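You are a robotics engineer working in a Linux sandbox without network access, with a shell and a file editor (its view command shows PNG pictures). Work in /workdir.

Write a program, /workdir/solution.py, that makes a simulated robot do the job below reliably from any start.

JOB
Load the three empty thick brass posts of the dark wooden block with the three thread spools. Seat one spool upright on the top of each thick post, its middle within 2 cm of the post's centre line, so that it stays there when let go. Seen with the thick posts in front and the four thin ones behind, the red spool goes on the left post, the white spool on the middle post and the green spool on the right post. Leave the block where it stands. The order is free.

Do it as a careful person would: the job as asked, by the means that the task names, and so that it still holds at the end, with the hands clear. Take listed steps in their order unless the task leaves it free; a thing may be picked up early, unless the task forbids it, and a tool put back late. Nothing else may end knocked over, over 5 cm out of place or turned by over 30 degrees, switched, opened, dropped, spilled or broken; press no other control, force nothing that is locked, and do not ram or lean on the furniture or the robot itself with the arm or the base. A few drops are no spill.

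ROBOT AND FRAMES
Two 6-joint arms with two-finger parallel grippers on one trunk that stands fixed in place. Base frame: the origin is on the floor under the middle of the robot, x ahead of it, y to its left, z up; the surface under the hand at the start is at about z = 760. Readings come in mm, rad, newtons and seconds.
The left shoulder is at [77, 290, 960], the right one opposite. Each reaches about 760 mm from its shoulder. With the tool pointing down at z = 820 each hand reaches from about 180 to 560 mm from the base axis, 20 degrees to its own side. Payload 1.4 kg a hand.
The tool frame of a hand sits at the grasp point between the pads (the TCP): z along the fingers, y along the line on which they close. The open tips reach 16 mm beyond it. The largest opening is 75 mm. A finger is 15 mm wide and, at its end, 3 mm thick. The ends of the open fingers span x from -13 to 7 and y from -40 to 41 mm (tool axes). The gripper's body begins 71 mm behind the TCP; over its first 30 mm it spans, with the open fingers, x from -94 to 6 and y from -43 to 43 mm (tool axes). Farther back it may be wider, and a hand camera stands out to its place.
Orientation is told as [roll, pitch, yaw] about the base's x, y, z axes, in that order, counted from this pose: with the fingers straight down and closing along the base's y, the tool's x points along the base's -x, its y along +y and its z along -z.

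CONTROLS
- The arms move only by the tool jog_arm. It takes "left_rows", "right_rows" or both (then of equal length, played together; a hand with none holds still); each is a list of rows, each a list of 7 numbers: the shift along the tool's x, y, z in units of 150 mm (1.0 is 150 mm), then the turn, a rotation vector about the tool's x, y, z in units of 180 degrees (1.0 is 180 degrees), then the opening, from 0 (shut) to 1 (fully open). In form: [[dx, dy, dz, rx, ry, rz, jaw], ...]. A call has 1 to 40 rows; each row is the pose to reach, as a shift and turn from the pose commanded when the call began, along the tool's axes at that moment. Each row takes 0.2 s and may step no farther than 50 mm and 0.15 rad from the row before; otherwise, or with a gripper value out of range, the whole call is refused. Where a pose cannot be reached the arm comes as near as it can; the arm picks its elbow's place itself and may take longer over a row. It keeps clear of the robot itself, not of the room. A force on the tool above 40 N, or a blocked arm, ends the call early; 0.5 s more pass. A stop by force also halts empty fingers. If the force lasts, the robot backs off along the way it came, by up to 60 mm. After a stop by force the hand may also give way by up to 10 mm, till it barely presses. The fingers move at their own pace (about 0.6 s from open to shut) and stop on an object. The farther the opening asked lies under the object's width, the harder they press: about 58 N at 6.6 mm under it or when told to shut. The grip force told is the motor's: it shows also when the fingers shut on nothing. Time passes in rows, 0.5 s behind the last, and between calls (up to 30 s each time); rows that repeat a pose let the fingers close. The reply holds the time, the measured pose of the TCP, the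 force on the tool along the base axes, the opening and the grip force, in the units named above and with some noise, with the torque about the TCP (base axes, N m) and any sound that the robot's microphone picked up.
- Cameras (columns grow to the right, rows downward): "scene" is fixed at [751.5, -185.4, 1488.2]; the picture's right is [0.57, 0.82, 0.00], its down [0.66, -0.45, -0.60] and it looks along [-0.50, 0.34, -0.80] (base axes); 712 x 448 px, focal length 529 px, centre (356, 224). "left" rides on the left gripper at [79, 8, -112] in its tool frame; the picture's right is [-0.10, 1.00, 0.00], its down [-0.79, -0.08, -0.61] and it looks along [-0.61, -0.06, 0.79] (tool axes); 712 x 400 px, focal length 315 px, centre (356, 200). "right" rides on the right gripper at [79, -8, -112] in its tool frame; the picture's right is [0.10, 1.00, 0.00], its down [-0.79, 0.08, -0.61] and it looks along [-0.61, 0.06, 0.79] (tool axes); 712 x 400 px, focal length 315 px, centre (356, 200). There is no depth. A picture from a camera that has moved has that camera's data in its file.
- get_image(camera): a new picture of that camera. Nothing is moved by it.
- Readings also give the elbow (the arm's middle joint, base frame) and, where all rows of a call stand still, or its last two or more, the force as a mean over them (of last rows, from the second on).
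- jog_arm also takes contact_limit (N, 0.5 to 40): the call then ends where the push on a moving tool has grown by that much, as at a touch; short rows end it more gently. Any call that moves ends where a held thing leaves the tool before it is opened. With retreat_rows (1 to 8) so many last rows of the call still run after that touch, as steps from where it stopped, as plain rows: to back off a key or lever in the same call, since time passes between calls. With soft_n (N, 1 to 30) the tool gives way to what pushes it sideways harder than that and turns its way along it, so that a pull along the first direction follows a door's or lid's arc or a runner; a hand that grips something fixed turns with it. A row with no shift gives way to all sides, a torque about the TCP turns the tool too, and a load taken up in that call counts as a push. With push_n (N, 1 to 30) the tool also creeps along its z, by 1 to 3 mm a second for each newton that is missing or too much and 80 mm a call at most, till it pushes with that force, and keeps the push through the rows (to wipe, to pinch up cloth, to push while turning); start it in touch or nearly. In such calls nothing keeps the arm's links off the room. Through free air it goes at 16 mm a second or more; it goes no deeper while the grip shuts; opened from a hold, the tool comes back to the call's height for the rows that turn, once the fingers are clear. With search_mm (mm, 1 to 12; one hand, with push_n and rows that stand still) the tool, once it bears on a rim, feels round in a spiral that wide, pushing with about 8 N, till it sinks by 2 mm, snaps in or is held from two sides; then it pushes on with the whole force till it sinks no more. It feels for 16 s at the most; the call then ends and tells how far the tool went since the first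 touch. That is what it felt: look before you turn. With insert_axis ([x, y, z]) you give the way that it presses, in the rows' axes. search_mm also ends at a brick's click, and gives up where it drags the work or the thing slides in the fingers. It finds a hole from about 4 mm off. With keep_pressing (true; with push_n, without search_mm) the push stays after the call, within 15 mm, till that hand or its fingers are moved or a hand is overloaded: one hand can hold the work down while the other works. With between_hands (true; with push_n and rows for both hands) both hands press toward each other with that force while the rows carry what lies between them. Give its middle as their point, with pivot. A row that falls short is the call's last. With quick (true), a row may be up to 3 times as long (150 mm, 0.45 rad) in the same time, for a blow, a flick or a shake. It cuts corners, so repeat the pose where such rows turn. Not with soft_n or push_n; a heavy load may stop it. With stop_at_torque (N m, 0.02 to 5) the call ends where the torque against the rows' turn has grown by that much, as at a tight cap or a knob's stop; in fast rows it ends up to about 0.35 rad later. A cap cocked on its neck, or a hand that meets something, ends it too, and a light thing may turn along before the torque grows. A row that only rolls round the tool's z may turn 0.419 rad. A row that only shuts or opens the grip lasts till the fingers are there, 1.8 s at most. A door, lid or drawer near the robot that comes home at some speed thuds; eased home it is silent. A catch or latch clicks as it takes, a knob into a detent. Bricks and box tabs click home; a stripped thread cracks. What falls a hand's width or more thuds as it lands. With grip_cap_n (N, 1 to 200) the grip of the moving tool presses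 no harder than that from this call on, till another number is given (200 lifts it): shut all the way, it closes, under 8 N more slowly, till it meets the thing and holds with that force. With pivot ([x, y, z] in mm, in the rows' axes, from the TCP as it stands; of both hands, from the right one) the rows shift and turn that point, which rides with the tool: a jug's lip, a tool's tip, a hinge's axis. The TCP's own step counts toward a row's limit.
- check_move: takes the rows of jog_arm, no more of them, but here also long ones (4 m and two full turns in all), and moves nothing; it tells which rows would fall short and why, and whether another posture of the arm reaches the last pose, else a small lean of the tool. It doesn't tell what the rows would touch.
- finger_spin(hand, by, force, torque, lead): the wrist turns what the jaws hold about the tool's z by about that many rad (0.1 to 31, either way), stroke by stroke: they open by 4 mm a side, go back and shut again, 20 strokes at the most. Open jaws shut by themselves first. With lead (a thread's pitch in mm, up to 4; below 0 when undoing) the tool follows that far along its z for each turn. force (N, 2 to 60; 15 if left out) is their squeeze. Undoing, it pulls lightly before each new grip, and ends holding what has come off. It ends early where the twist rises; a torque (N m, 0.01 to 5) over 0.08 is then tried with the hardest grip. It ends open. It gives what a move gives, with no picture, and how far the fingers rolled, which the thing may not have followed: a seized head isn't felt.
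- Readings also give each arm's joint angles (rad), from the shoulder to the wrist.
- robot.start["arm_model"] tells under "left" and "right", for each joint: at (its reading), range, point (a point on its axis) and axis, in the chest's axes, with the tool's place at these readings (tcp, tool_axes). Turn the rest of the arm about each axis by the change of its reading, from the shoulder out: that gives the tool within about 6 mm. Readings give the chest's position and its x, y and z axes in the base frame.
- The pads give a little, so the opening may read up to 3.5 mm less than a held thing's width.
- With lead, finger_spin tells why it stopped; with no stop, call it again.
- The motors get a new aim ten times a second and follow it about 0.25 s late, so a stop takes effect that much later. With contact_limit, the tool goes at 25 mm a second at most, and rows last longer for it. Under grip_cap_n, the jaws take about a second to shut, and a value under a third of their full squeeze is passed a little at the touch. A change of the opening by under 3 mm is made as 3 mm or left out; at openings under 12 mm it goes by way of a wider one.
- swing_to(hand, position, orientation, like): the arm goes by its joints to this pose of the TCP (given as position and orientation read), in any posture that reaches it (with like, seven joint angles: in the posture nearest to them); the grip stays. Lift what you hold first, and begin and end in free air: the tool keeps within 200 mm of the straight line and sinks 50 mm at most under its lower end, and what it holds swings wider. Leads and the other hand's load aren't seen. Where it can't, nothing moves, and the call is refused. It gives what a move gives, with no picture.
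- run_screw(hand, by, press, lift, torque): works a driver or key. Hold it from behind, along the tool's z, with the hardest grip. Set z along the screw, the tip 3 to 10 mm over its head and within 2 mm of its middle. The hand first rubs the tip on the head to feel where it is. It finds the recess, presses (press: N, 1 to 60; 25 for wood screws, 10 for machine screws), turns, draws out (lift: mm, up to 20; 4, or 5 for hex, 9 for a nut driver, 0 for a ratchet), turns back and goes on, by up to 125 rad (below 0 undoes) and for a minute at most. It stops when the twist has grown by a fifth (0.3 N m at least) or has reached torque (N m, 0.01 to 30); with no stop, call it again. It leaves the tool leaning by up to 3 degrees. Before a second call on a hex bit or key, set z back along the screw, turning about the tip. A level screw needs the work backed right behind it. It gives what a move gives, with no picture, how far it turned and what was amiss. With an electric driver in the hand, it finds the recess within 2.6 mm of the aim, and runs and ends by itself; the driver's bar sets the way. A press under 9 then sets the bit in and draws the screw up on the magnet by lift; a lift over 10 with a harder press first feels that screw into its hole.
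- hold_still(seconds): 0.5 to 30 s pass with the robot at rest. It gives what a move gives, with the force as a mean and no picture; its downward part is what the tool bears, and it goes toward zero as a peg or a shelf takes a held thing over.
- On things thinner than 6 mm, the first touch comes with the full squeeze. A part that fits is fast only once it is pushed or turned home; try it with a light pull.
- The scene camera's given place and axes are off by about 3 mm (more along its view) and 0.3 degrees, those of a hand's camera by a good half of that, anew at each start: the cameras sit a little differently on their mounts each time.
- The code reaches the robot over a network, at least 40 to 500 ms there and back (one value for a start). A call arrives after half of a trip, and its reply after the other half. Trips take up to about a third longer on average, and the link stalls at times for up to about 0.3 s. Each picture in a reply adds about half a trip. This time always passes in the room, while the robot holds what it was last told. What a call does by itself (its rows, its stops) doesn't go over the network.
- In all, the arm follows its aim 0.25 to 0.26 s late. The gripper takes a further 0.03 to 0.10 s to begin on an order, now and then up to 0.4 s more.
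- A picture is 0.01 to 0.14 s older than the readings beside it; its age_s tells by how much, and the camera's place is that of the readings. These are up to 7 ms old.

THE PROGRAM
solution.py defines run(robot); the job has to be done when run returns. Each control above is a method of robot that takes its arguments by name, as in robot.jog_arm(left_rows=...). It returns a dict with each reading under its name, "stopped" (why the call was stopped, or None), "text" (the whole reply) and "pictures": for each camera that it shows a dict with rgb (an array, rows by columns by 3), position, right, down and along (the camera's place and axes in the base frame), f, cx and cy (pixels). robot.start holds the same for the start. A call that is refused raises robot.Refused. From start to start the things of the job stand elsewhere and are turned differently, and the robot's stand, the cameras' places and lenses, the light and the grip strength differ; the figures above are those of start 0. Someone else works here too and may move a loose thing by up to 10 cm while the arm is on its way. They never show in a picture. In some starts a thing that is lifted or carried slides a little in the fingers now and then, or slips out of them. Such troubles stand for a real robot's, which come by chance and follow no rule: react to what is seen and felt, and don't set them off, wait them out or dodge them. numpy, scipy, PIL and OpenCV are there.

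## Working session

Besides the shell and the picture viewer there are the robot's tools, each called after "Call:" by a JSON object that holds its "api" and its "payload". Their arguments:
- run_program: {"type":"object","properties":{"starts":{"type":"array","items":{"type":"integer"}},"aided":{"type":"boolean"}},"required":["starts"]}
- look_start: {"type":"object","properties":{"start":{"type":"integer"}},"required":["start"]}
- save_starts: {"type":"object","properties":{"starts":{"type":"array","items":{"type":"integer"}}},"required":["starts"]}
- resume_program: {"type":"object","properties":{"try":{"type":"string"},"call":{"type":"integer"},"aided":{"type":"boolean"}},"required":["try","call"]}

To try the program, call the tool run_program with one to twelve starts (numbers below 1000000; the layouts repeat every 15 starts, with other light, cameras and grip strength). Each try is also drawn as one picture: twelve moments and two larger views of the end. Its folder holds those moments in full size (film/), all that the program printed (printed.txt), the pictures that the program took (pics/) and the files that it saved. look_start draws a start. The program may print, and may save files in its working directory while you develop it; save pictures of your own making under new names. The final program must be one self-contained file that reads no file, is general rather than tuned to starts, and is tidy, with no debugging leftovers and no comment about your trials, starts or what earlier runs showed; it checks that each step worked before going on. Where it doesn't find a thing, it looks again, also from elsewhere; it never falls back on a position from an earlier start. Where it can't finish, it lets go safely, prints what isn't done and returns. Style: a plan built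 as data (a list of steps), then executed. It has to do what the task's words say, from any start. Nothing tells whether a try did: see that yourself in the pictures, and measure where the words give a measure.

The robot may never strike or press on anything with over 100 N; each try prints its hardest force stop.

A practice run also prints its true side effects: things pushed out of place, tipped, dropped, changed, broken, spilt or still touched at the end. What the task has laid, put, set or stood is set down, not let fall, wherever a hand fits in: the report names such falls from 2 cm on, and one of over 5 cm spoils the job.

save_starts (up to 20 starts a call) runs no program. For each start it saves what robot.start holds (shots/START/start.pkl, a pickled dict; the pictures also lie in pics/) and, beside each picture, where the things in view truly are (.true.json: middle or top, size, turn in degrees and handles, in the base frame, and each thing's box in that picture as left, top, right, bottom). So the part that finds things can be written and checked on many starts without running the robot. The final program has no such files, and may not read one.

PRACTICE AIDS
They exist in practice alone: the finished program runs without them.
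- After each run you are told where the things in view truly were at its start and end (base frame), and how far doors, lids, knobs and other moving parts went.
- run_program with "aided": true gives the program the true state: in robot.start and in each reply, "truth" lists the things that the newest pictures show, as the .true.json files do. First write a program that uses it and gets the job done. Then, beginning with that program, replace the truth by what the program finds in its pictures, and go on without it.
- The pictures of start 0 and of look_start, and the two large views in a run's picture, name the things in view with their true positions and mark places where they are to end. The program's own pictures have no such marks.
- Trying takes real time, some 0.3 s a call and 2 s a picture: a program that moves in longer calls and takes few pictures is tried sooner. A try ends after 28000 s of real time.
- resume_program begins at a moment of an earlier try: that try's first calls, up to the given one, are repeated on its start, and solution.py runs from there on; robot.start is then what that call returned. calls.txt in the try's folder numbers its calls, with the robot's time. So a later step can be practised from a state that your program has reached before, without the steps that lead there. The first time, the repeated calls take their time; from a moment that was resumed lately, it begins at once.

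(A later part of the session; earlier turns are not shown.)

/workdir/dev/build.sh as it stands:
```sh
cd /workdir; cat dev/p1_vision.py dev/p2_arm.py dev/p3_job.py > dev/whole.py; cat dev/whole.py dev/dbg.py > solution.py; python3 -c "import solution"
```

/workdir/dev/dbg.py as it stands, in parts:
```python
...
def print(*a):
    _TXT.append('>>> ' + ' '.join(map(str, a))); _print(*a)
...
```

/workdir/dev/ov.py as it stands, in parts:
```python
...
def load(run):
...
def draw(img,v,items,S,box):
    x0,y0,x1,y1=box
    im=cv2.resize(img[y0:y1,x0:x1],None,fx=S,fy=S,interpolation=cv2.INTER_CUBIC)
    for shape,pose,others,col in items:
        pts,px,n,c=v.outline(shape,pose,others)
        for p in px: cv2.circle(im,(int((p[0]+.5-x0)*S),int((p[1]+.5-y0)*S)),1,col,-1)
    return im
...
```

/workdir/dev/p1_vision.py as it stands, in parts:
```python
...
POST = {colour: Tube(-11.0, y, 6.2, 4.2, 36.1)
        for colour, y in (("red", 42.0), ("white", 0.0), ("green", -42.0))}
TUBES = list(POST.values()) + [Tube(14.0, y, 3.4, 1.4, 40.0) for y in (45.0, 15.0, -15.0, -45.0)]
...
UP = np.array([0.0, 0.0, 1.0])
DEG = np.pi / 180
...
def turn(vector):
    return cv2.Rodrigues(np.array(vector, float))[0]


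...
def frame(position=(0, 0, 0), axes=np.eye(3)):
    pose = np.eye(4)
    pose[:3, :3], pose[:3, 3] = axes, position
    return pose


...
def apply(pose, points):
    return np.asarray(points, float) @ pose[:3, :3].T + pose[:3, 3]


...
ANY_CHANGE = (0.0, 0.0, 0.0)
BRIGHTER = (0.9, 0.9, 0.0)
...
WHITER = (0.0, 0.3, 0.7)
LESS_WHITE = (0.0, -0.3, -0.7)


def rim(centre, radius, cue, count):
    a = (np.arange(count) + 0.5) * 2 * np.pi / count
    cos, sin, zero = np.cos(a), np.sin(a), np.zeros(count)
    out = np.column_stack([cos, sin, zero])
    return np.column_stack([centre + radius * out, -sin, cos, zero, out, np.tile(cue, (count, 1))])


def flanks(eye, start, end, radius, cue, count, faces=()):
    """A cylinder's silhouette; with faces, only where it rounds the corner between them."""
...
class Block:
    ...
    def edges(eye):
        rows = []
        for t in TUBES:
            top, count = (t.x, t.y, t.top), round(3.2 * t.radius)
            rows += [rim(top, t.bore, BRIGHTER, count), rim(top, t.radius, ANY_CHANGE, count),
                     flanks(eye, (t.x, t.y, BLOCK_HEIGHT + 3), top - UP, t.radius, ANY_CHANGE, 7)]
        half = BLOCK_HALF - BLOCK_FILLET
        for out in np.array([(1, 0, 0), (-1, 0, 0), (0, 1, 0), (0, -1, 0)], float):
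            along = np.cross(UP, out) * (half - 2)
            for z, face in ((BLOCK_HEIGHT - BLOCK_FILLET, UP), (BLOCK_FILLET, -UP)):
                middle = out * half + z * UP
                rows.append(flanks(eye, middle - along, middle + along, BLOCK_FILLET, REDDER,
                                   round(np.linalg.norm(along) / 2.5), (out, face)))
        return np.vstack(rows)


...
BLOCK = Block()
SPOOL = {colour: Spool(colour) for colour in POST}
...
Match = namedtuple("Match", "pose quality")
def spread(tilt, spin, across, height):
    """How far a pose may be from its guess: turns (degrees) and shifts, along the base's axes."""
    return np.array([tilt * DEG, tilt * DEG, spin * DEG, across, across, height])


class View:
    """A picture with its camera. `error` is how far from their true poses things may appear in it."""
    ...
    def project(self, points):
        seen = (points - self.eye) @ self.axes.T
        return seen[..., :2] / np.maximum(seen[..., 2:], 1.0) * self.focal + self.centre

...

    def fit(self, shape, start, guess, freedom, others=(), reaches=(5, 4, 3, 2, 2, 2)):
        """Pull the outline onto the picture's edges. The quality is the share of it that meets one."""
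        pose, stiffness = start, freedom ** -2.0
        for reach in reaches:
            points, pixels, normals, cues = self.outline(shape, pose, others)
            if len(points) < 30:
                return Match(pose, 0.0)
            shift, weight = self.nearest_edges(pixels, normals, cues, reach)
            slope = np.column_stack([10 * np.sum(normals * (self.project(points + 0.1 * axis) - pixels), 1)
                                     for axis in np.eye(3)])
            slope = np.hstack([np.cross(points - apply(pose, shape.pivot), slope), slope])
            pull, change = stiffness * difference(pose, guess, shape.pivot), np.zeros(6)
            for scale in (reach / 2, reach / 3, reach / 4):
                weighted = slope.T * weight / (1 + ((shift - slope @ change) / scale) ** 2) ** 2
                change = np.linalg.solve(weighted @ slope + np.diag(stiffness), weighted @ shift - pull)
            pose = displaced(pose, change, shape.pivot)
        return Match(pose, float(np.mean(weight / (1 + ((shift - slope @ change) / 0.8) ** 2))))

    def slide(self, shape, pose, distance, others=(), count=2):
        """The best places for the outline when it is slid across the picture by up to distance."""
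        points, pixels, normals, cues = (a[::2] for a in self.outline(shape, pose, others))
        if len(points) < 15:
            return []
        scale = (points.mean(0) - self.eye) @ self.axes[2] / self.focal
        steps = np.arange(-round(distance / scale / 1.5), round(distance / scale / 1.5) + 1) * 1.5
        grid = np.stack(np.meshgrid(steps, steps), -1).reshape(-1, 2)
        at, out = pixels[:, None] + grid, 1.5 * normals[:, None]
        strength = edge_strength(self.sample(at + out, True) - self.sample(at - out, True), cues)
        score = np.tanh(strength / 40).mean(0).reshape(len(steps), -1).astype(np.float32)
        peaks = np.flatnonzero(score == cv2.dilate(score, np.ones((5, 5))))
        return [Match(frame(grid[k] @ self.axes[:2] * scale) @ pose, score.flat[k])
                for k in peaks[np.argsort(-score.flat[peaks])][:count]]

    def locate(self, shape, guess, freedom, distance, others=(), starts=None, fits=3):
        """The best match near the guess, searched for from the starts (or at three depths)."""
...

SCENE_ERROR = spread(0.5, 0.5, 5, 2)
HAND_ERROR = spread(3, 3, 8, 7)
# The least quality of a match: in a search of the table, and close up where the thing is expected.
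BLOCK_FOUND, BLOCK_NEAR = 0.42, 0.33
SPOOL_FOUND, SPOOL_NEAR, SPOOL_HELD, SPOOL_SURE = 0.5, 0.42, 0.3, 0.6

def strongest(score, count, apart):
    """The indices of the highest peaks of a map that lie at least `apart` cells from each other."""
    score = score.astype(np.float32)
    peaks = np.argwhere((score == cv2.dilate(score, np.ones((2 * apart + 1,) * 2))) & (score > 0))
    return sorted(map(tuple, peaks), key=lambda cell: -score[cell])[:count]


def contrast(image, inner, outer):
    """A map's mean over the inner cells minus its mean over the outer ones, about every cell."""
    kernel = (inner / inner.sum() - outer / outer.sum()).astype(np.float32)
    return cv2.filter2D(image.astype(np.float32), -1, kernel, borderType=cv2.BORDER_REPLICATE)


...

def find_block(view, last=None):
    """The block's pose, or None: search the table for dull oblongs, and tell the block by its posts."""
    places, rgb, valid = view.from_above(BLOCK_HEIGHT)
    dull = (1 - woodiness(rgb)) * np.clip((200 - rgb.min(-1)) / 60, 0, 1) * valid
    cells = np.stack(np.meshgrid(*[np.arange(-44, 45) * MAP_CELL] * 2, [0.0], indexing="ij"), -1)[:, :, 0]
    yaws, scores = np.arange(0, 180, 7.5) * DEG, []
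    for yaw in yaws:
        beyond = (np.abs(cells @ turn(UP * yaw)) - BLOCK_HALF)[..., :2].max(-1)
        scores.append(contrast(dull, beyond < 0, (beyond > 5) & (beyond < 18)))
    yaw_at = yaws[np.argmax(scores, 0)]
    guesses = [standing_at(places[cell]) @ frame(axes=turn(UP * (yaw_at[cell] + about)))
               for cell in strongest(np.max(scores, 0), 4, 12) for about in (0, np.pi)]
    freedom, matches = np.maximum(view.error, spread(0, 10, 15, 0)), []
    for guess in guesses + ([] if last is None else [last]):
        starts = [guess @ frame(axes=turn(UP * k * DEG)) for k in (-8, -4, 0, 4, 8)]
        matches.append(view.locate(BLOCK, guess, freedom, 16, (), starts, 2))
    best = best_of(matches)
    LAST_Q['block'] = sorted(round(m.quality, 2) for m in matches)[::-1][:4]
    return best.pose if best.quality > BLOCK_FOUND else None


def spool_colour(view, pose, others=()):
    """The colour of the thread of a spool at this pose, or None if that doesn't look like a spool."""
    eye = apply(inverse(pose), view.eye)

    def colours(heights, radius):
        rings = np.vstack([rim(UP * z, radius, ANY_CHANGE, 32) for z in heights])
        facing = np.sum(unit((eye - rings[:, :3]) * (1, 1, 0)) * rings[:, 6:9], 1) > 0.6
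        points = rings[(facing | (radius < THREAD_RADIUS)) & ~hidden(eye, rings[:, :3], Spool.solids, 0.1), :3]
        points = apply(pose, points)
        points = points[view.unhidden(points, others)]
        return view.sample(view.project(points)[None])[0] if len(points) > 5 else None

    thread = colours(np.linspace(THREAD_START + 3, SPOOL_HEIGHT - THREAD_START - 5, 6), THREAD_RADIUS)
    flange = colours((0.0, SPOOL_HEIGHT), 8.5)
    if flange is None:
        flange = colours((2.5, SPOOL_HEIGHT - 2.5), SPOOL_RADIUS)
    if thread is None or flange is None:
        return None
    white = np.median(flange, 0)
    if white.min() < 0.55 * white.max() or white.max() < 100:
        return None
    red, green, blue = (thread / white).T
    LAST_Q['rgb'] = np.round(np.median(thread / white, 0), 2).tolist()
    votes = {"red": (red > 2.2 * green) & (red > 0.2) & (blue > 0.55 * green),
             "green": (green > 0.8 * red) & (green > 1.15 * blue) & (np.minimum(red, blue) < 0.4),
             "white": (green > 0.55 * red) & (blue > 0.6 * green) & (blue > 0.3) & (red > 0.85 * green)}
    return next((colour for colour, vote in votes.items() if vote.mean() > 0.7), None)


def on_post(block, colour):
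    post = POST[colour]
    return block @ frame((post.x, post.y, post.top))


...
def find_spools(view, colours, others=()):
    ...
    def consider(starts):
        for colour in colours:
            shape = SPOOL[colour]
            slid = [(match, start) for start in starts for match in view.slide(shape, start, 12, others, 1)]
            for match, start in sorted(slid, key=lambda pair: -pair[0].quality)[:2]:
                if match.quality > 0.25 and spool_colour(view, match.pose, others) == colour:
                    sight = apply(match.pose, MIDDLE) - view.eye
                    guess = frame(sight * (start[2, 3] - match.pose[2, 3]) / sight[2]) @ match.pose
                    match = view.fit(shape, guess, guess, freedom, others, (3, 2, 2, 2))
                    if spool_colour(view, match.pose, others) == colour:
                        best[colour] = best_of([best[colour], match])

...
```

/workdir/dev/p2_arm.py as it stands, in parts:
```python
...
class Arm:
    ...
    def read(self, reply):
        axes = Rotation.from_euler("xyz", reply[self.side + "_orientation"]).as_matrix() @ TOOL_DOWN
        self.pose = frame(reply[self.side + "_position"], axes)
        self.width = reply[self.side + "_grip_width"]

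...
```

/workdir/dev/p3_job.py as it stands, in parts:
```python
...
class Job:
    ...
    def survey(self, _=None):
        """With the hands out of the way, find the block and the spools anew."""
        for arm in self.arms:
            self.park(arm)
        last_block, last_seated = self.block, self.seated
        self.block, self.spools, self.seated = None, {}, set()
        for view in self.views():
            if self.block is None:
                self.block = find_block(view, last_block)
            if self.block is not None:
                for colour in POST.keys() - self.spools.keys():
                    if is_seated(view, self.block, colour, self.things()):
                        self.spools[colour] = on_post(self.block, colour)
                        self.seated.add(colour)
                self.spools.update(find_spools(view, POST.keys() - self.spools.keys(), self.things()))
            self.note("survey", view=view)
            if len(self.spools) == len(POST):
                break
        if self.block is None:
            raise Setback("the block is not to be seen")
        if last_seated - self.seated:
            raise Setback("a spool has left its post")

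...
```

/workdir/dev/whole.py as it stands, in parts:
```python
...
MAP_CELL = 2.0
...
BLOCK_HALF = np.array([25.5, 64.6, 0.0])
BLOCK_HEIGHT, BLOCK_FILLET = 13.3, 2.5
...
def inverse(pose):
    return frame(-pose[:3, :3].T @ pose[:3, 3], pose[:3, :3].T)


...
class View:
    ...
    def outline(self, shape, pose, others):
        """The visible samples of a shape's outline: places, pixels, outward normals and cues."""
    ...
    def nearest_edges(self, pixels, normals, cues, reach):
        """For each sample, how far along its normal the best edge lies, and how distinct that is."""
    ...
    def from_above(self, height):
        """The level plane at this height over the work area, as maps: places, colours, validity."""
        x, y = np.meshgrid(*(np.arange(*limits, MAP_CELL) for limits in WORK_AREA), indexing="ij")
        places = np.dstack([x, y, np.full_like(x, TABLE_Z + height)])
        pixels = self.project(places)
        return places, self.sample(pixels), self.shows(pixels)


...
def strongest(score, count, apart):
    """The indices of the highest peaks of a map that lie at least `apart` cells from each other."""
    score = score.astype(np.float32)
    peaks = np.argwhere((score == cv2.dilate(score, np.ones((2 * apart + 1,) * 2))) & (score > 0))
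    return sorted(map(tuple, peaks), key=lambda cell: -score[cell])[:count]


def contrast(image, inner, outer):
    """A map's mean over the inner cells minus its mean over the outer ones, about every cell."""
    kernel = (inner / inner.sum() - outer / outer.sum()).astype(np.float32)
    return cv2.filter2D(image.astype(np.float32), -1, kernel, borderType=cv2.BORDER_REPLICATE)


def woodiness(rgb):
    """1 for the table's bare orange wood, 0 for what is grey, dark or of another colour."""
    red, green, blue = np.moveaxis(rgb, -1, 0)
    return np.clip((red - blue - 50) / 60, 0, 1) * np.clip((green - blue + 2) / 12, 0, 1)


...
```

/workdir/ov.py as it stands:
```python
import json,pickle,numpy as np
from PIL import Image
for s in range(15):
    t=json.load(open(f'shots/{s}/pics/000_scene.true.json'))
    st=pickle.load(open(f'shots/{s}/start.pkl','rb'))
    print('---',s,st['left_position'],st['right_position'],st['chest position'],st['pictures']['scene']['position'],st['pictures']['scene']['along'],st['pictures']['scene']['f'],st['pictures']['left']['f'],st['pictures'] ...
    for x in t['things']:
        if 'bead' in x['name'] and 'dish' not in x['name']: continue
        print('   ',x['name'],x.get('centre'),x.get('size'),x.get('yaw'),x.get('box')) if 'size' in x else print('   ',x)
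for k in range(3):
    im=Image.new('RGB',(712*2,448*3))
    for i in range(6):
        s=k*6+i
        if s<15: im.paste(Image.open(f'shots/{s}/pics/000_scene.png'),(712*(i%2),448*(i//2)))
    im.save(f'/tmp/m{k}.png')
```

```bash
cd /workdir && sed -i 's/np.round(np.median(thread \/ white, 0), 2).tolist()/np.round(np.median(thread \/ white, 0).astype(float), 2).tolist()/' dev/p1_vision.py && sh dev/build.sh && cat > /tmp/t.py <<'EOF'
import sys,pickle,json; sys.path.insert(0,'dev')
from whole import *
from ov import draw
from PIL import Image
np.set_printoptions(precision=1,suppress=True,linewidth=200)
tiles=[]
for s in (27,29,33,15,20,22):
    st=pickle.load(open(f'shots/{s}/start.pkl','rb'));T=json.load(open(f'shots/{s}/pics/000_scene.true.json'))['things']
    tb=[x for x in T if 'stand' in x['name']][0]
    v=View(st['pictures']['scene'],SCENE_ERROR)
    B=frame(np.array(tb['centre'])-[0,0,20],turn(UP*(tb['yaw']+90)*DEG))
    m=v.locate(BLOCK,B,spread(.5,2,10,10),25,fits=6)
    print(s,round(m.quality,2),m.pose[:3,3]-B[:3,3],v.eye,round(v.focal))
    c=v.project(apply(m.pose,[0,0,20])).astype(int);x0=np.clip(c[0]-70,0,712-140);y0=np.clip(c[1]-55,0,448-110)
    tiles.append(draw(st['pictures']['scene']['rgb'],v,[(BLOCK,m.pose,[],(0,255,255))] if s in (15,) else [],3.4,(x0,y0,x0+140,y0+110)))
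Image.fromarray(np.vstack([np.hstack(tiles[i:i+3]) for i in (0,3)])).save('/tmp/a.png')
EOF
python3 /tmp/t.py
```

```text
27 0.56 [-6.9  7.1  5. ] [ 853.6 -618.9 1685.3] 615
29 0.51 [0.2 0.6 0.7] [ 581.   760.4 1364.9] 615
33 0.42 [ -3.2  -9.9 -13.9] [ 503.7 -772.7 1614.9] 615
15 0.49 [8.9 0.9 1.9] [ 407.   741.1 1569.8] 615
20 0.49 [ 2.4 -4.4  2.1] [ 724.   467.7 1521.4] 615
22 0.56 [ 0.6  6.8 -0.2] [ 347.  -560.7 1300.4] 615
```

View /tmp/a.png

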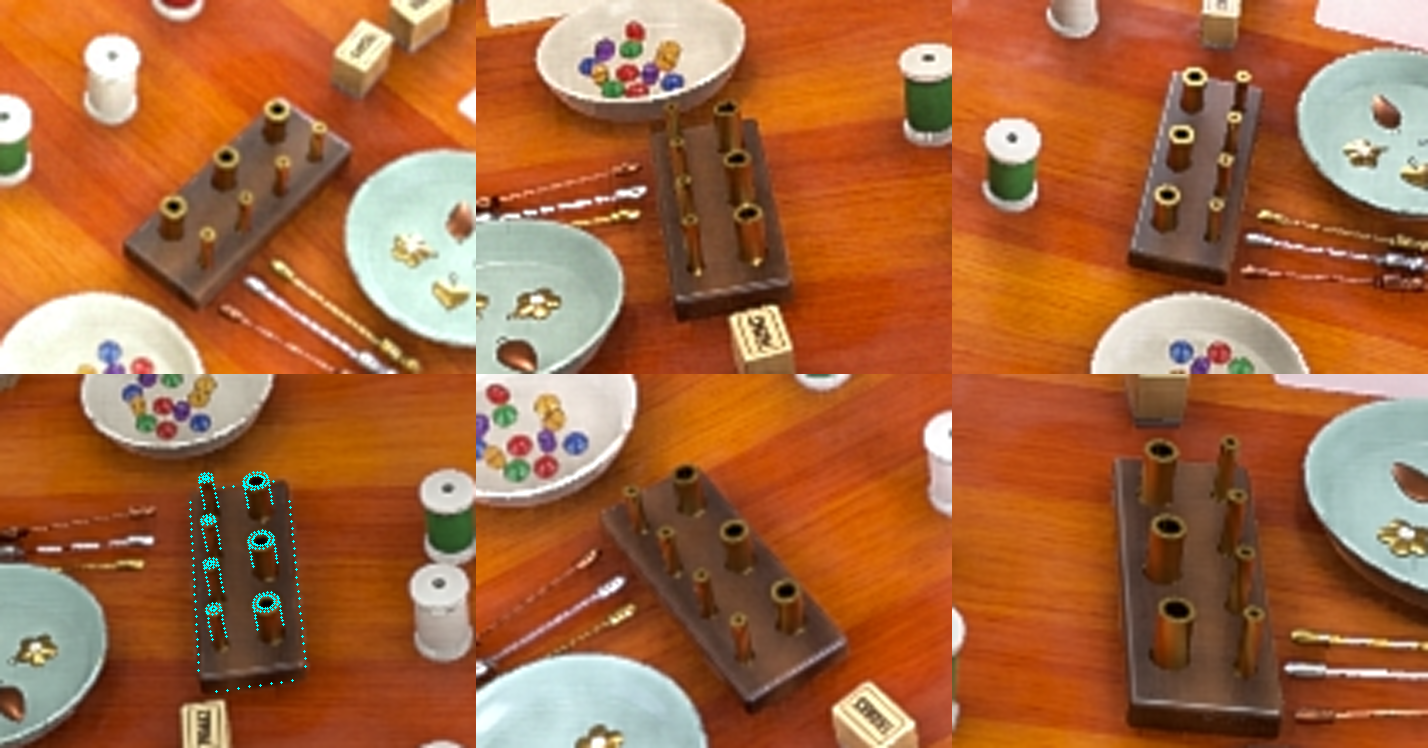

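```bash
cd /workdir && cat > /tmp/t.py <<'EOF'
import sys,pickle,json; sys.path.insert(0,'dev')
from whole import *
np.set_printoptions(precision=2,suppress=True,linewidth=200)
for s in (27,29,33,15,20,22,0,9,16):
    st=pickle.load(open(f'shots/{s}/start.pkl','rb'));T=json.load(open(f'shots/{s}/pics/000_scene.true.json'))['things']
    tb=[x for x in T if 'stand' in x['name']][0]
    view=v=View(st['pictures']['scene'],SCENE_ERROR)
    B=frame(np.array(tb['centre'])-[0,0,20],turn(UP*(tb['yaw']+90)*DEG))
    places, rgb, valid = view.from_above(BLOCK_HEIGHT)
    dull = (1 - woodiness(rgb)) * np.clip((200 - rgb.min(-1)) / 60, 0, 1) * valid
    cells = np.stack(np.meshgrid(*[np.arange(-44, 45) * MAP_CELL] * 2, [0.0], indexing="ij"), -1)[:, :, 0]
    yaws, scores = np.arange(0, 180, 7.5) * DEG, []
    for yaw in yaws:
        beyond = (np.abs(cells @ turn(UP * yaw)) - BLOCK_HALF)[..., :2].max(-1)
        scores.append(contrast(dull, beyond < 0, (beyond > 5) & (beyond < 18)))
    yaw_at = yaws[np.argmax(scores, 0)]
    print(s,[((places[c][:2]-B[:2,3]).round().tolist(),round(yaw_at[c]/DEG-tb['yaw']-90),round(float(np.max(scores,0)[c]),2)) for c in strongest(np.max(scores, 0), 3, 12)])
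    m=v.locate(BLOCK,B,spread(.5,2,10,2),25,fits=6)
    pts,px,n,c=v.outline(BLOCK,m.pose,[]); sh,w=v.nearest_edges(px,n,c,2); q=w/(1+(sh/.8)**2)
    l=apply(inverse(m.pose),pts); top=l[:,2]>36; thick=l[:,0]<0; bore=c[:,1]>0; body=c[:,0]>1
    G=dict(kbore=top&thick&bore,krim=(np.abs(l[:,2]-36.1)<.01)&~bore,kflank=~top&thick&~body,nbore=top&~thick&bore,nrim=(np.abs(l[:,2]-40)<.01)&~bore,nflank=(l[:,2]<39.9)&~thick&~body,body=body)
    print('    ',round(m.quality,2),' '.join(f'{k} {g.sum()} q{q[g].mean():.2f} s{np.average(sh[g],weights=w[g]+1e-6):.2f}' for k,g in G.items()))
EOF
python3 /tmp/t.py
```

```text
27 [([-8.0, 10.0], 0, 0.78), ([192.0, 350.0], 98, 0.58), ([-120.0, 484.0], 0, 0.58)]
     0.57 kbore 60 q0.58 s-0.69 krim 60 q0.65 s-0.24 kflank 42 q0.73 s-0.18 nbore 44 q0.04 s-1.78 nrim 44 q0.63 s0.40 nflank 56 q0.67 s-0.02 body 58 q0.59 s0.27
29 [([32.0, -354.0], 90, 0.61), ([34.0, -354.0], 90, 0.61), ([36.0, -354.0], 90, 0.61)]
     0.51 kbore 60 q0.76 s-0.43 krim 60 q0.38 s-0.72 kflank 42 q0.56 s-0.11 nbore 44 q0.19 s-1.15 nrim 44 q0.49 s0.52 nflank 53 q0.47 s0.10 body 61 q0.64 s-0.04
33 [([-2.0, -4.0], 0, 0.8), ([168.0, 336.0], 90, 0.57), ([-240.0, 206.0], 128, 0.5)]
     0.4 kbore 60 q0.45 s0.52 krim 60 q0.46 s-0.20 kflank 42 q0.20 s-0.18 nbore 44 q0.37 s1.00 nrim 44 q0.64 s0.11 nflank 56 q0.44 s0.03 body 60 q0.26 s-0.78
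15 [([9.0, 5.0], 2, 0.84), ([61.0, -363.0], 85, 0.63), ([63.0, -363.0], 85, 0.63)]
     0.49 kbore 60 q0.69 s-0.57 krim 60 q0.39 s-0.94 kflank 42 q0.49 s-0.30 nbore 44 q0.17 s-1.24 nrim 44 q0.51 s0.37 nflank 56 q0.48 s0.06 body 60 q0.62 s0.14
20 [([4.0, 0.0], 0, 0.79), ([-304.0, 216.0], 0, 0.45), ([144.0, -182.0], 105, 0.39)]
     0.49 kbore 60 q0.73 s-0.46 krim 60 q0.36 s-0.91 kflank 42 q0.38 s-0.31 nbore 44 q0.41 s-0.16 nrim 44 q0.44 s0.25 nflank 56 q0.51 s0.05 body 61 q0.54 s0.07
22 [([0.0, 0.0], 0, 0.73), ([192.0, 334.0], 90, 0.47), ([112.0, 86.0], 68, 0.39)]
     0.56 kbore 60 q0.79 s-0.41 krim 60 q0.33 s-1.06 kflank 42 q0.66 s-0.06 nbore 44 q0.77 s0.01 nrim 44 q0.46 s-0.21 nflank 56 q0.40 s-0.47 body 60 q0.58 s0.06
0 [([5.0, -1.0], 2, 0.9), ([-285.0, -73.0], -5, 0.51), ([-81.0, 401.0], 2, 0.44)]
     0.65 kbore 60 q0.85 s-0.28 krim 60 q0.54 s-0.55 kflank 42 q0.63 s-0.16 nbore 44 q0.93 s-0.01 nrim 44 q0.48 s-0.69 nflank 56 q0.64 s-0.18 body 64 q0.52 s0.23
9 [([-4.0, 4.0], 0, 0.78), ([-278.0, 290.0], 75, 0.52), ([168.0, -186.0], 75, 0.48)]
     0.6 kbore 60 q0.73 s-0.45 krim 60 q0.54 s-0.41 kflank 42 q0.61 s-0.18 nbore 44 q0.48 s-0.27 nrim 44 q0.70 s0.37 nflank 56 q0.56 s-0.18 body 61 q0.58 s0.03
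16 [([2.0, 4.0], 0, 0.82), ([38.0, -362.0], 90, 0.63), ([40.0, -362.0], 90, 0.63)]
     0.59 kbore 60 q0.77 s-0.42 krim 60 q0.44 s-0.83 kflank 42 q0.46 s-0.39 nbore 44 q0.89 s-0.03 nrim 44 q0.49 s-0.45 nflank 56 q0.54 s-0.06 body 61 q0.57 s0.21
```

```bash
cd /workdir && python3 - <<'EOF'
p=open('/workdir/dev/p1_vision.py').read()
p=p.replace('''        rows = []
        for t in TUBES:
            top, count = (t.x, t.y, t.top), round(3.2 * t.radius)
            rows += [rim(top, t.bore, BRIGHTER, count), rim(top, t.radius, ANY_CHANGE, count),
                     flanks(eye, (t.x, t.y, BLOCK_HEIGHT + 3), top - UP, t.radius, ANY_CHANGE, 7)]
''','''        rows, near = [], np.linalg.norm(eye) < NEAR
        for t in TUBES:
            top, count = (t.x, t.y, t.top), round(3.2 * t.radius)
            rows.append(flanks(eye, (t.x, t.y, BLOCK_HEIGHT + 3), top - UP, t.radius, ANY_CHANGE, 7 if near else 5))
            if near:
                rows += [rim(top, t.bore, BRIGHTER, count), rim(top, t.radius, ANY_CHANGE, count)]
            elif t in POST.values():
                rows.append(rim(top, t.bore - 0.6, BRIGHTER, count))
''')
p=p.replace("round(np.linalg.norm(along) / 2.5), (out, face)))","round(np.linalg.norm(along) / (2.5 if near else 1.8)), (out, face)))")
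p=p.replace('''LESS_WHITE = (0.0, -0.3, -0.7)
''','''LESS_WHITE = (0.0, -0.3, -0.7)
NEAR = 450.0    # from farther off, the fine edges run together
''')
p=p.replace('''others=(), reaches=(5, 4, 3, 2, 2, 2)):''','''others=()):''')
p=p.replace('''        for reach in reaches:
''','''        for reach in (5, 4, 3, 2, 2, 2) if np.linalg.norm(start[:3, 3] - self.eye) < NEAR else (2.5, 2, 2, 2):
''')
p=p.replace("others, (3, 2, 2, 2))","others)")
p=p.replace('''        steps = np.arange(-round(distance / scale / 1.5), round(distance / scale / 1.5) + 1) * 1.5
''','''        stride = 1.5 if scale < 1 else 1.0
        steps = np.arange(-round(distance / scale / stride), round(distance / scale / stride) + 1) * stride
''')
a=p.index('def strongest'); b=p.index('def contrast')
p=p[:a]+'''def strongest(score, count, apart):
    """The indices of the highest cells of a map that lie at least `apart` cells from each other."""
    score, cells = score.astype(np.float32), []
    for _ in range(count):
        cells.append(np.unravel_index(np.argmax(score), score.shape))
        cv2.circle(score, (int(cells[-1][1]), int(cells[-1][0])), apart, -np.inf, -1)
    return cells


'''+p[b:]
p=p.replace("dull = (1 - woodiness(rgb)) * np.clip((200 - rgb.min(-1)) / 60, 0, 1) * valid","dull = np.where(valid, (1 - woodiness(rgb)) * np.clip((200 - rgb.min(-1)) / 60, 0, 1), 0.5)")
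p=p.replace("strongest(np.max(scores, 0), 4, 12)","strongest(np.max(scores, 0), 4, 25)")
p=p.replace("SCENE_ERROR = spread(0.5, 0.5, 5, 2)","SCENE_ERROR = spread(0.3, 0.5, 5, 0.5)")
open('/workdir/dev/p1_vision.py','w').write(p)
EOF
sh dev/build.sh; sed -i 's/ {LAST_Q\[.rgb.\]}"/"/' dev/t_scene.py; (python3 dev/t_scene.py scene $(seq 0 17) > /tmp/o1 &  python3 dev/t_scene.py scene $(seq 18 34) > /tmp/o2; wait); cat /tmp/o1 /tmp/o2
```

```text
0 B [0.68 0.4 0.29 0.25] 2.4 0.2 | r 0.89 2.7 w 0.80 2.6 g 0.90 2.1 seated []0.14 2s
1 B [0.76 0.44 0.26 0.25] 5.4 0.7 | r 0.88 4.8 w 0.93 4.9 g 0.90 4.8 seated []0.1 2s
2 B [0.63 0.38 0.27 0.24] 3.6 -0.2 | r 0.87 4.2 w 0.85 4.1 g 0.87 3.3 seated []0.13 2s
3 B [0.73 0.4 0.33 0.29] 3.9 -0.1 | r 0.85 3.2 w 0.88 3.3 g 0.86 3.6 seated []0.21 2s
4 B [0.74 0.44 0.4 0.33] 2.7 0.0 | r 0.91 3.1 w 0.96 3.3 g 0.94 2.9 seated []0.12 2s
5 B [0.81 0.31 0.29 0.29] 5.7 0.1 | r 0.91 7.1 w 0.81 6.8 g 0.85 6.3 seated []0.13 2s
6 B [0.77 0.4 0.22 0.21] 2.0 -0.0 | r 0.84 2.3 w 0.88 2.6 g 0.88 2.1 seated []0.09 2s
7 B [0.62 0.29 0.25 0.23] 2.6 -0.5 | r 0.85 2.5 w 0.91 2.6 g 0.87 3.1 seated []0.22 2s
8 B [0.79 0.28 0.24 0.21] 0.5 -0.4 | r 0.86 2.3 w 0.80 2.1 g 0.91 2.5 seated []0.14 2s
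9 B [0.69 0.46 0.46 0.39] 4.5 -0.5 | r 0.89 4.6 w 0.92 5.3 g 0.82 5.8 seated []0.25 2s
10 B [0.74 0.38 0.21 0.15] 4.4 0.1 | r 0.79 5.4 w 0.80 5.1 g 0.84 5.8 seated []0.08 2s
11 B [0.8 0.4 0.39 0.25] 3.3 -0.1 | r 0.85 3.3 w 0.90 3.2 g 0.90 3.7 seated []0.21 2s
12 B [0.7 0.28 0.24 0.22] 3.8 -0.4 | r 0.83 5.5 w 0.85 5.1 g 0.87 5.2 seated []0.11 2s
13 B [0.84 0.31 0.26 0.23] 1.2 0.4 | r 0.90 1.7 w 0.90 1.0 g 0.92 0.8 seated []0.11 2s
14 B [0.79 0.46 0.4 0.31] 1.7 -0.1 | r 0.92 1.6 w 0.92 1.6 g 0.91 1.7 seated []0.22 2s
15 B [0.66 0.44 0.43 0.41] 9.3 0.5 | r 0.86 7.9 w 0.90 8.4 g 0.85 8.6 seated []0.2 2s
16 B [0.65 0.45 0.4 0.38] 0.2 0.2 | r 0.82 1.5 w 0.87 1.1 g 0.88 0.9 seated []0.12 2s
17 B [0.76 0.43 0.33 0.3] 2.6 -0.1 | r 0.83 2.9 w 0.88 2.7 g 0.88 2.7 seated []0.09 2s
18 B [0.78 0.5 0.47 0.32] 3.3 -0.0 | r 0.92 3.4 w 0.85 3.2 g 0.91 2.7 seated []0.12 2s
19 B [0.71 0.42 0.38 0.29] 1.0 0.1 | r 0.87 2.4 w 0.92 1.9 g 0.89 1.1 seated []0.08 2s
20 B [0.6 0.4 0.4 0.37] 6.3 -0.1 | r 0.81 5.0 w 0.86 6.1 g 0.90 6.9 seated []0.1 2s
21 B [0.71 0.39 0.26 0.21] 1.8 -0.1 | r 0.86 4.3 w 0.87 3.4 g 0.87 3.1 seated []0.13 2s
22 B [0.66 0.46 0.4 0.35] 6.6 0.1 | r 0.72 7.9 w 0.75 7.0 g 0.79 7.5 seated []0.3 4s
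23 B [0.75 0.39 0.39 0.34] 4.4 -0.2 | r 0.85 5.0 w 0.89 5.5 g 0.88 6.5 seated []0.15 2s
24 B [0.78 0.28 0.23 0.22] 5.7 0.1 | r 0.86 5.1 w 0.89 5.8 g 0.86 5.8 seated []0.18 2s
25 B [0.76 0.44 0.34 0.28] 5.7 0.2 | r 0.87 4.7 w 0.93 5.3 g 0.88 6.1 seated []0.15 2s
26 B [0.8 0.29 0.23 0.23] 5.7 0.1 | r 0.88 6.7 w 0.81 6.3 g 0.88 6.6 seated []0.14 2s
27 B [0.68 0.33 0.29 0.28] 14.5 -0.5 | r 0.79 17.5 w 0.83 16.3 g 0.84 16.3 seated []0.21 2s
28 B [0.8 0.48 0.31 0.28] 5.4 -0.3 | r 0.91 6.2 w 0.93 5.8 g 0.93 5.3 seated []0.11 2s
29 B [0.69 0.51 0.44 0.44] 0.9 -0.2 | r 0.83 1.7 w 0.76 1.9 g 0.92 2.2 seated []0.21 2s
30 B [0.72 0.47 0.41 0.38] 1.3 -0.2 | r 0.88 2.4 w 0.93 1.8 g 0.92 1.7 seated []0.09 2s
31 B [0.72 0.44 0.44 0.41] 0.8 -0.0 | r 0.88 1.5 w 0.85 1.3 g 0.91 2.1 seated []0.11 2s
32 B [0.78 0.46 0.43 0.3] 0.9 0.3 | r 0.85 1.4 w 0.91 0.9 g 0.90 0.7 seated []0.11 2s
33 B [0.61 0.43 0.4 0.38] 2.9 0.2 | r 0.72 3.8 w 0.85 3.1 g 0.88 2.7 seated []0.34 4s
34 B [0.77 0.46 0.39 0.29] 5.0 0.1 | r 0.87 5.5 w 0.77 5.4 g 0.88 6.0 seated []0.15 2s
```

```bash
cd /workdir && python3 - <<'EOF'
p=open('/workdir/dev/p1_vision.py').read()
p=p.replace("NEAR = 450.0","NEAR = 280.0").replace("BLOCK_FOUND, BLOCK_NEAR = 0.42, 0.33","BLOCK_FOUND, BLOCK_NEAR = 0.52, 0.33")
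p=p.replace("def find_block(view, last=None):","def find_block(view, last=None, seated=()):")
p=p.replace('''        matches.append(view.locate(BLOCK, guess, freedom, 16, (), starts, 2))
''','''        match = view.locate(BLOCK, guess, freedom, 16, [(SPOOL[c], on_post(guess, c)) for c in seated], starts, 2)
        matches.append(Match(match.pose, match.quality + 0.08 * (guess is last)))
''')
open('/workdir/dev/p1_vision.py','w').write(p)
p=open('/workdir/dev/p3_job.py').read()
p=p.replace("find_block(view, last_block)","find_block(view, last_block, last_seated)")
open('/workdir/dev/p3_job.py','w').write(p)
EOF
sh dev/build.sh; (python3 dev/t_scene.py left $(seq 0 7) > /tmp/o1 &  python3 dev/t_scene.py right $(seq 0 7) > /tmp/o2; wait); cat /tmp/o1 /tmp/o2
```

```text
0 B [0.41 0.34 0.31 0.27] MISSING r 0.80 9.4 w 0.80 5.0 g 0.73 2.7 3s
1 B [0.31 0.26 0.23 0.22] MISSING r 0.78 13.5 w 0.70 15.5 g 0.88 13.2 4s
2 B [0.75 0.46 0.38 0.37] 2.9 0.4 | r 0.87 4.4 w 0.92 4.7 green MISSING seated []0.3 3s
3 B [0.64 0.42 0.22 0.21] 5.8 0.4 | r 0.85 7.7 w 0.83 7.0 g 0.93 7.2 seated []0.21 2s
4 B [0.51 0.39 0.22 0.2] MISSING r 0.84 17.5 w 0.83 18.5 g 0.93 18.8 2s
5 B [0.35 0.35 0.22 0.22] MISSING r 0.88 8.7 white MISSING green MISSING 3s
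6 B [0.36 0.33 0.26 0.26] MISSING r 0.84 9.7 w 0.91 7.7 g 0.90 6.7 2s
7 B [0.57 0.37 0.36 0.34] 4.0 -0.7 | r 0.83 5.1 w 0.84 5.9 g 0.90 6.1 seated []0.28 2s
0 B [0.28 0.22 0.2 0.2] MISSING red MISSING white MISSING g 0.59 25.3 3s
1 B [0.43 0.28 0.25 0.22] MISSING red MISSING white MISSING g 0.81 14.0 4s
2 B [0.43 0.4 0.35 0.26] MISSING r 0.80 21.4 w 0.79 18.4 g 0.91 15.5 2s
3 B [0.49 0.3 0.29 0.29] MISSING r 0.73 6.0 w 0.74 4.2 g 0.80 2.6 3s
4 B [0.47 0.33 0.32 0.22] MISSING r 0.83 20.9 w 0.80 18.0 g 0.90 14.9 2s
5 B [0.62 0.37 0.35 0.35] 9.1 2.5 | r 0.84 8.3 w 0.77 6.0 g 0.87 7.3 seated []0.2 2s
6 B [0.56 0.39 0.24 0.2] 23.1 -0.4 | r 0.80 23.2 w 0.73 21.5 g 0.79 21.9 seated []0.19 4s
7 B [0.43 0.41 0.36 0.28] MISSING red MISSING w 0.83 13.5 g 0.82 11.1 3s
```

Call:
{"api": "run_program", "payload": {"starts": [0,3,11,5], "aided": true}}

```text
start 0: the program ran to its end; ended at 172 s after 107 calls; force stops 0; side effects: none; picture: runs/009_start0/film.png
truly, at the start (base frame, mm): thread spool middle [436.0, 167.0, 781.0], turned 50.0 degrees; stick pin stand middle [533.0, 17.0, 780.0], turned -85.0 degrees; thread spool middle [434.0, 58.0, 781.0], turned 52.0 degrees; thread spool middle [428.0, -6.0, 781.0], turned -31.0 degrees; rubber stamp middle [545.0, 125.0, 774.0], turned -84.0 degrees; rubber stamp middle [549.0, 173.0, 774.0], turned -98.0 degrees; rubber stamp middle [545.0, 221.0, 774.0], turned -87.0 degrees; glass bead middle [563.0, -102.0, 768.0], turned -90.0 degrees; glass bead middle [564.0, -120.0, 770.0], turned 11.0 degrees; glass bead middle [562.0, -133.0, 768.0], turned -90.0 degrees; glass bead middle [573.0, -110.0, 770.0], turned 69.0 degrees; bead dish middle [575.0, -125.0, 770.0], turned -90.0 degrees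; glass bead middle [581.0, -98.0, 768.0], turned -90.0 degrees; glass bead middle [577.0, -152.0, 770.0], turned -55.0 degrees; glass bead middle [581.0, -139.0, 768.0], turned -90.0 degrees; glass bead middle [584.0, -117.0, 768.0], turned -90.0 degrees
truly, at the end (base frame, mm): thread spool middle [520.0, 55.0, 817.0], turned 50.0 degrees; stick pin stand middle [533.0, 17.0, 780.0], turned -85.0 degrees; thread spool middle [523.0, 16.0, 817.0], turned 74.0 degrees; thread spool middle [528.0, -25.0, 817.0], turned -39.0 degrees; sponge middle [450.0, 450.0, 776.0]; spray bottle trigger middle [482.0, 558.0, 985.0], turned to -0.0 degrees (shut 0.0, open 20.0); rubber stamp middle [545.0, 221.0, 774.0], turned -87.0 degrees; tassel chain middle [557.0, -356.0, 764.0], turned to 0.0 degrees (shut 0.0, open 75.0); rubber stamp middle [549.0, 173.0, 774.0], turned -98.0 degrees; tassel chain middle [561.0, -347.0, 764.0], turned to 0.0 degrees (shut 0.0, open 75.0); tassel chain middle [555.0, -376.0, 764.0], turned to 0.0 degrees (shut 0.0, open 75.0); tassel chain middle [559.0, -365.0, 764.0], turned to 0.0 degrees (shut 0.0, open 75.0); tassel chain middle [557.0, -385.0, 764.0], turned to 0.0 degrees (shut 0.0, open 75.0); tassel chain middle [555.0, -404.0, 764.0], turned to 0.0 degrees (shut 0.0, open 75.0); tassel chain middle [558.0, -395.0, 764.0], turned to 0.0 degrees (shut 0.0, open 75.0); clasp swivel middle [521.0, -471.0, 761.0], turned to 0.0 degrees (shut 0.0, open 360.0)
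truly, parts that move: spray bottle trigger turns from 0 (shut) to 20 (open) degrees: -0 at the start, -0 to -0 on the way, -0 at the end; tassel chain turns from 0 (shut) to 75 (open) degrees: 0 at the start, 0 to 0 on the way, 0 at the end; tassel chain turns from 0 (shut) to 75 (open) degrees: 0 at the start, 0 to 0 on the way, 0 at the end; tassel chain turns from 0 (shut) to 75 (open) degrees: 0 at the start, 0 to 0 on the way, 0 at the end; tassel chain turns from 0 (shut) to 75 (open) degrees: 0 at the start, 0 to 0 on the way, 0 at the end; tassel chain turns from 0 (shut) to 75 (open) degrees: 0 at the start, 0 to 0 on the way, 0 at the end; tassel chain turns from 0 (shut) to 75 (open) degrees: 0 at the start, 0 to 0 on the way, 0 at the end; tassel chain turns from 0 (shut) to 75 (open) degrees: 0 at the start, 0 to 0 on the way, 0 at the end
All three spools are seated.

start 3: the program ran to its end; ended at 152 s after 82 calls; force stops 0; side effects: none; picture: runs/009_start3/film.png
truly, at the start (base frame, mm): thread spool middle [359.0, 121.0, 781.0], turned -54.0 degrees; stick pin stand middle [452.0, -38.0, 780.0], turned -90.0 degrees; thread spool middle [363.0, 63.0, 781.0], turned 35.0 degrees; thread spool middle [358.0, -69.0, 781.0], turned -37.0 degrees; glass bead middle [462.0, -183.0, 768.0], turned -90.0 degrees; glass bead middle [464.0, -170.0, 770.0], turned 11.0 degrees; glass bead middle [463.0, -152.0, 768.0], turned -90.0 degrees; glass bead middle [473.0, -160.0, 770.0], turned 69.0 degrees; glass bead middle [477.0, -202.0, 770.0], turned -55.0 degrees; bead dish middle [475.0, -175.0, 770.0], turned -90.0 degrees; glass bead middle [481.0, -189.0, 768.0], turned -90.0 degrees; glass bead middle [484.0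, -167.0, 768.0], turned -90.0 degrees; glass bead middle [481.0, -148.0, 768.0], turned -90.0 degrees; glass bead middle [494.0, -189.0, 770.0], turned 38.0 degrees; glass bead middle [492.0, -154.0, 768.0], turned -90.0 degrees; glass bead middle [497.0, -166.0, 770.0], turned -82.0 degrees
truly, at the end (base frame, mm): thread spool middle [359.0, 121.0, 781.0], turned -54.0 degrees; stick pin stand middle [452.0, -38.0, 780.0], turned -90.0 degrees; thread spool middle [301.0, 107.0, 781.0], turned 43.0 degrees; thread spool middle [358.0, -69.0, 781.0], turned -37.0 degrees; rubber stamp middle [445.0, 75.0, 774.0], turned -84.0 degrees; rubber stamp middle [449.0, 123.0, 774.0], turned -98.0 degrees; rubber stamp middle [445.0, 171.0, 774.0], turned -87.0 degrees; sponge middle [350.0, 400.0, 776.0]; pin clutch middle [493.0, -54.0, 763.0], turned -90.0 degrees; leaf charm middle [544.0, 32.0, 765.0], turned -151.0 degrees; flower charm middle [537.0, 2.0, 766.0], turned -61.0 degrees; pin clutch middle [489.0, -71.0, 763.0], turned -87.0 degrees; card blank middle [565.0, 140.0, 760.0], turned -94.0 degrees; charm dish middle [555.0, 12.0, 770.0], turned -90.0 degrees; pin clutch middle [490.0, -92.0, 763.0], turned -81.0 degrees; star charm middle [573.0, 22.0, 765.0], turned 119.0 degrees
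truly, parts that move: tassel chain turns from 0 (shut) to 75 (open) degrees: 0 at the start, 0 to 0 on the way, 0 at the end; tassel chain turns from 0 (shut) to 75 (open) degrees: 0 at the start, 0 to 0 on the way, 0 at the end; tassel chain turns from 0 (shut) to 75 (open) degrees: 0 at the start, 0 to 0 on the way, 0 at the end; tassel chain turns from 0 (shut) to 75 (open) degrees: 0 at the start, 0 to 0 on the way, 0 at the end
Setback: the white spool is no longer where it was.
Setback: the white spool is no longer where it was.
Setback: the white spool is no longer where it was.
Setback: the white spool is no longer where it was.
Setback: the white spool is no longer where it was.
Setback: the white spool is no longer where it was.
Setback: the white spool is no longer where it was.
Not seated: red, white, green.

start 11: the program ran to its end; ended at 142 s after 107 calls; force stops 0; side effects: none; picture: runs/009_start11/film.png
truly, at the start (base frame, mm): thread spool middle [480.0, 26.0, 781.0], turned -89.0 degrees; stick pin stand middle [552.0, 12.0, 780.0], turned -90.0 degrees; thread spool middle [459.0, -50.0, 781.0], turned -147.0 degrees; thread spool middle [467.0, -122.0, 781.0], turned -108.0 degrees; rubber stamp middle [545.0, 125.0, 774.0], turned -84.0 degrees; glass bead middle [562.0, -133.0, 768.0], turned -90.0 degrees; rubber stamp middle [549.0, 173.0, 774.0], turned -98.0 degrees; glass bead middle [564.0, -120.0, 770.0], turned 11.0 degrees; glass bead middle [577.0, -152.0, 770.0], turned -55.0 degrees; glass bead middle [563.0, -102.0, 768.0], turned -90.0 degrees; glass bead middle [573.0, -110.0, 770.0], turned 69.0 degrees; bead dish middle [575.0, -125.0, 770.0], turned -90.0 degrees; glass bead middle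 [581.0, -139.0, 768.0], turned -90.0 degrees; rubber stamp middle [545.0, 221.0, 774.0], turned -87.0 degrees; glass bead middle [584.0, -117.0, 768.0], turned -90.0 degrees; glass bead middle [594.0, -139.0, 770.0], turned 38.0 degrees
truly, at the end (base frame, mm): thread spool middle [543.0, 52.0, 817.0], turned -143.0 degrees; stick pin stand middle [552.0, 12.0, 780.0], turned -90.0 degrees; thread spool middle [541.0, 11.0, 817.0], turned -157.0 degrees; thread spool middle [541.0, -30.0, 817.0], turned -117.0 degrees; sponge middle [450.0, 450.0, 776.0]; spray bottle trigger middle [482.0, 558.0, 985.0], turned to -0.0 degrees (shut 0.0, open 20.0); rubber stamp middle [545.0, 221.0, 774.0], turned -87.0 degrees; tassel chain middle [557.0, -356.0, 764.0], turned to 0.0 degrees (shut 0.0, open 75.0); rubber stamp middle [549.0, 173.0, 774.0], turned -98.0 degrees; tassel chain middle [561.0, -347.0, 764.0], turned to 0.0 degrees (shut 0.0, open 75.0); tassel chain middle [555.0, -376.0, 764.0], turned to 0.0 degrees (shut 0.0, open 75.0); tassel chain middle [559.0, -365.0, 764.0], turned to 0.0 degrees (shut 0.0, open 75.0); tassel chain middle [557.0, -385.0, 764.0], turned to 0.0 degrees (shut 0.0, open 75.0); tassel chain middle [555.0, -404.0, 764.0], turned to 0.0 degrees (shut 0.0, open 75.0); tassel chain middle [558.0, -395.0, 764.0], turned to 0.0 degrees (shut 0.0, open 75.0); clasp swivel middle [521.0, -471.0, 761.0], turned to 0.0 degrees (shut 0.0, open 360.0)
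truly, parts that move: tassel chain turns from 0 (shut) to 75 (open) degrees: 0 at the start, 0 to 0 on the way, 0 at the end; tassel chain turns from 0 (shut) to 75 (open) degrees: 0 at the start, 0 to 0 on the way, 0 at the end; tassel chain turns from 0 (shut) to 75 (open) degrees: 0 at the start, 0 to 0 on the way, 0 at the end; tassel chain turns from 0 (shut) to 75 (open) degrees: 0 at the start, 0 to 0 on the way, 0 at the end; tassel chain turns from 0 (shut) to 75 (open) degrees: 0 at the start, 0 to 0 on the way, 0 at the end; tassel chain turns from 0 (shut) to 75 (open) degrees: 0 at the start, 0 to 0 on the way, 0 at the end; tassel chain turns from 0 (shut) to 75 (open) degrees: 0 at the start, 0 to 0 on the way, 0 at the end; clasp swivel turns from 0 (shut) to 360 (open) degrees: 0 at the start, 0 to 0 on the way, 0 at the end
All three spools are seated.

start 5: the program ran to its end; ended at 187 s after 105 calls; force stops 0; side effects: none; picture: runs/009_start5/film.png
truly, at the start (base frame, mm): thread spool middle [408.0, 62.0, 781.0], turned -145.0 degrees; stick pin stand middle [502.0, -88.0, 780.0], turned -90.0 degrees; thread spool middle [386.0, -68.0, 781.0], turned 134.0 degrees; thread spool middle [392.0, -175.0, 781.0], turned -71.0 degrees; spray bottle trigger middle [432.0, 458.0, 985.0], turned to -0.0 degrees (shut 0.0, open 20.0); spray bottle middle [450.0, 490.0, 895.0], turned 60.0 degrees; sponge middle [400.0, 350.0, 776.0]; glass bead middle [513.0, -202.0, 768.0], turned -90.0 degrees; glass bead middle [514.0, -220.0, 770.0], turned 11.0 degrees; glass bead middle [512.0, -233.0, 768.0], turned -90.0 degrees; glass bead middle [523.0, -210.0, 770.0], turned 69.0 degrees; glass bead middle [531.0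, -198.0, 768.0], turned -90.0 degrees; bead dish middle [525.0, -225.0, 770.0], turned -90.0 degrees; glass bead middle [534.0, -217.0, 768.0], turned -90.0 degrees; glass bead middle [527.0, -252.0, 770.0], turned -55.0 degrees; glass bead middle [531.0, -239.0, 768.0], turned -90.0 degrees
truly, at the end (base frame, mm): thread spool middle [492.0, -48.0, 817.0], turned -149.0 degrees; stick pin stand middle [502.0, -88.0, 780.0], turned -90.0 degrees; thread spool middle [491.0, -89.0, 817.0], turned 163.0 degrees; thread spool middle [492.0, -130.0, 817.0], turned -54.0 degrees; spray bottle trigger middle [432.0, 458.0, 985.0], turned to -0.0 degrees (shut 0.0, open 20.0); sponge middle [400.0, 350.0, 776.0]; spray bottle middle [450.0, 490.0, 895.0], turned 60.0 degrees; glass bead middle [512.0, -233.0, 768.0], turned -90.0 degrees; glass bead middle [514.0, -220.0, 770.0], turned 11.0 degrees; glass bead middle [513.0, -202.0, 768.0], turned -90.0 degrees; glass bead middle [527.0, -252.0, 770.0], turned -55.0 degrees; glass bead middle [523.0, -210.0, 770.0], turned 69.0 degrees; bead dish middle [525.0, -225.0, 770.0], turned -90.0 degrees; glass bead middle [531.0, -239.0, 768.0], turned -90.0 degrees; rubber stamp middle [495.0, 121.0, 774.0], turned -87.0 degrees; glass bead middle [534.0, -217.0, 768.0], turned -90.0 degrees
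truly, parts that move: spray bottle trigger turns from 0 (shut) to 20 (open) degrees: -0 at the start, -0 to -0 on the way, -0 at the end
Setback: the white spool is no longer where it was.
All three spools are seated.
```

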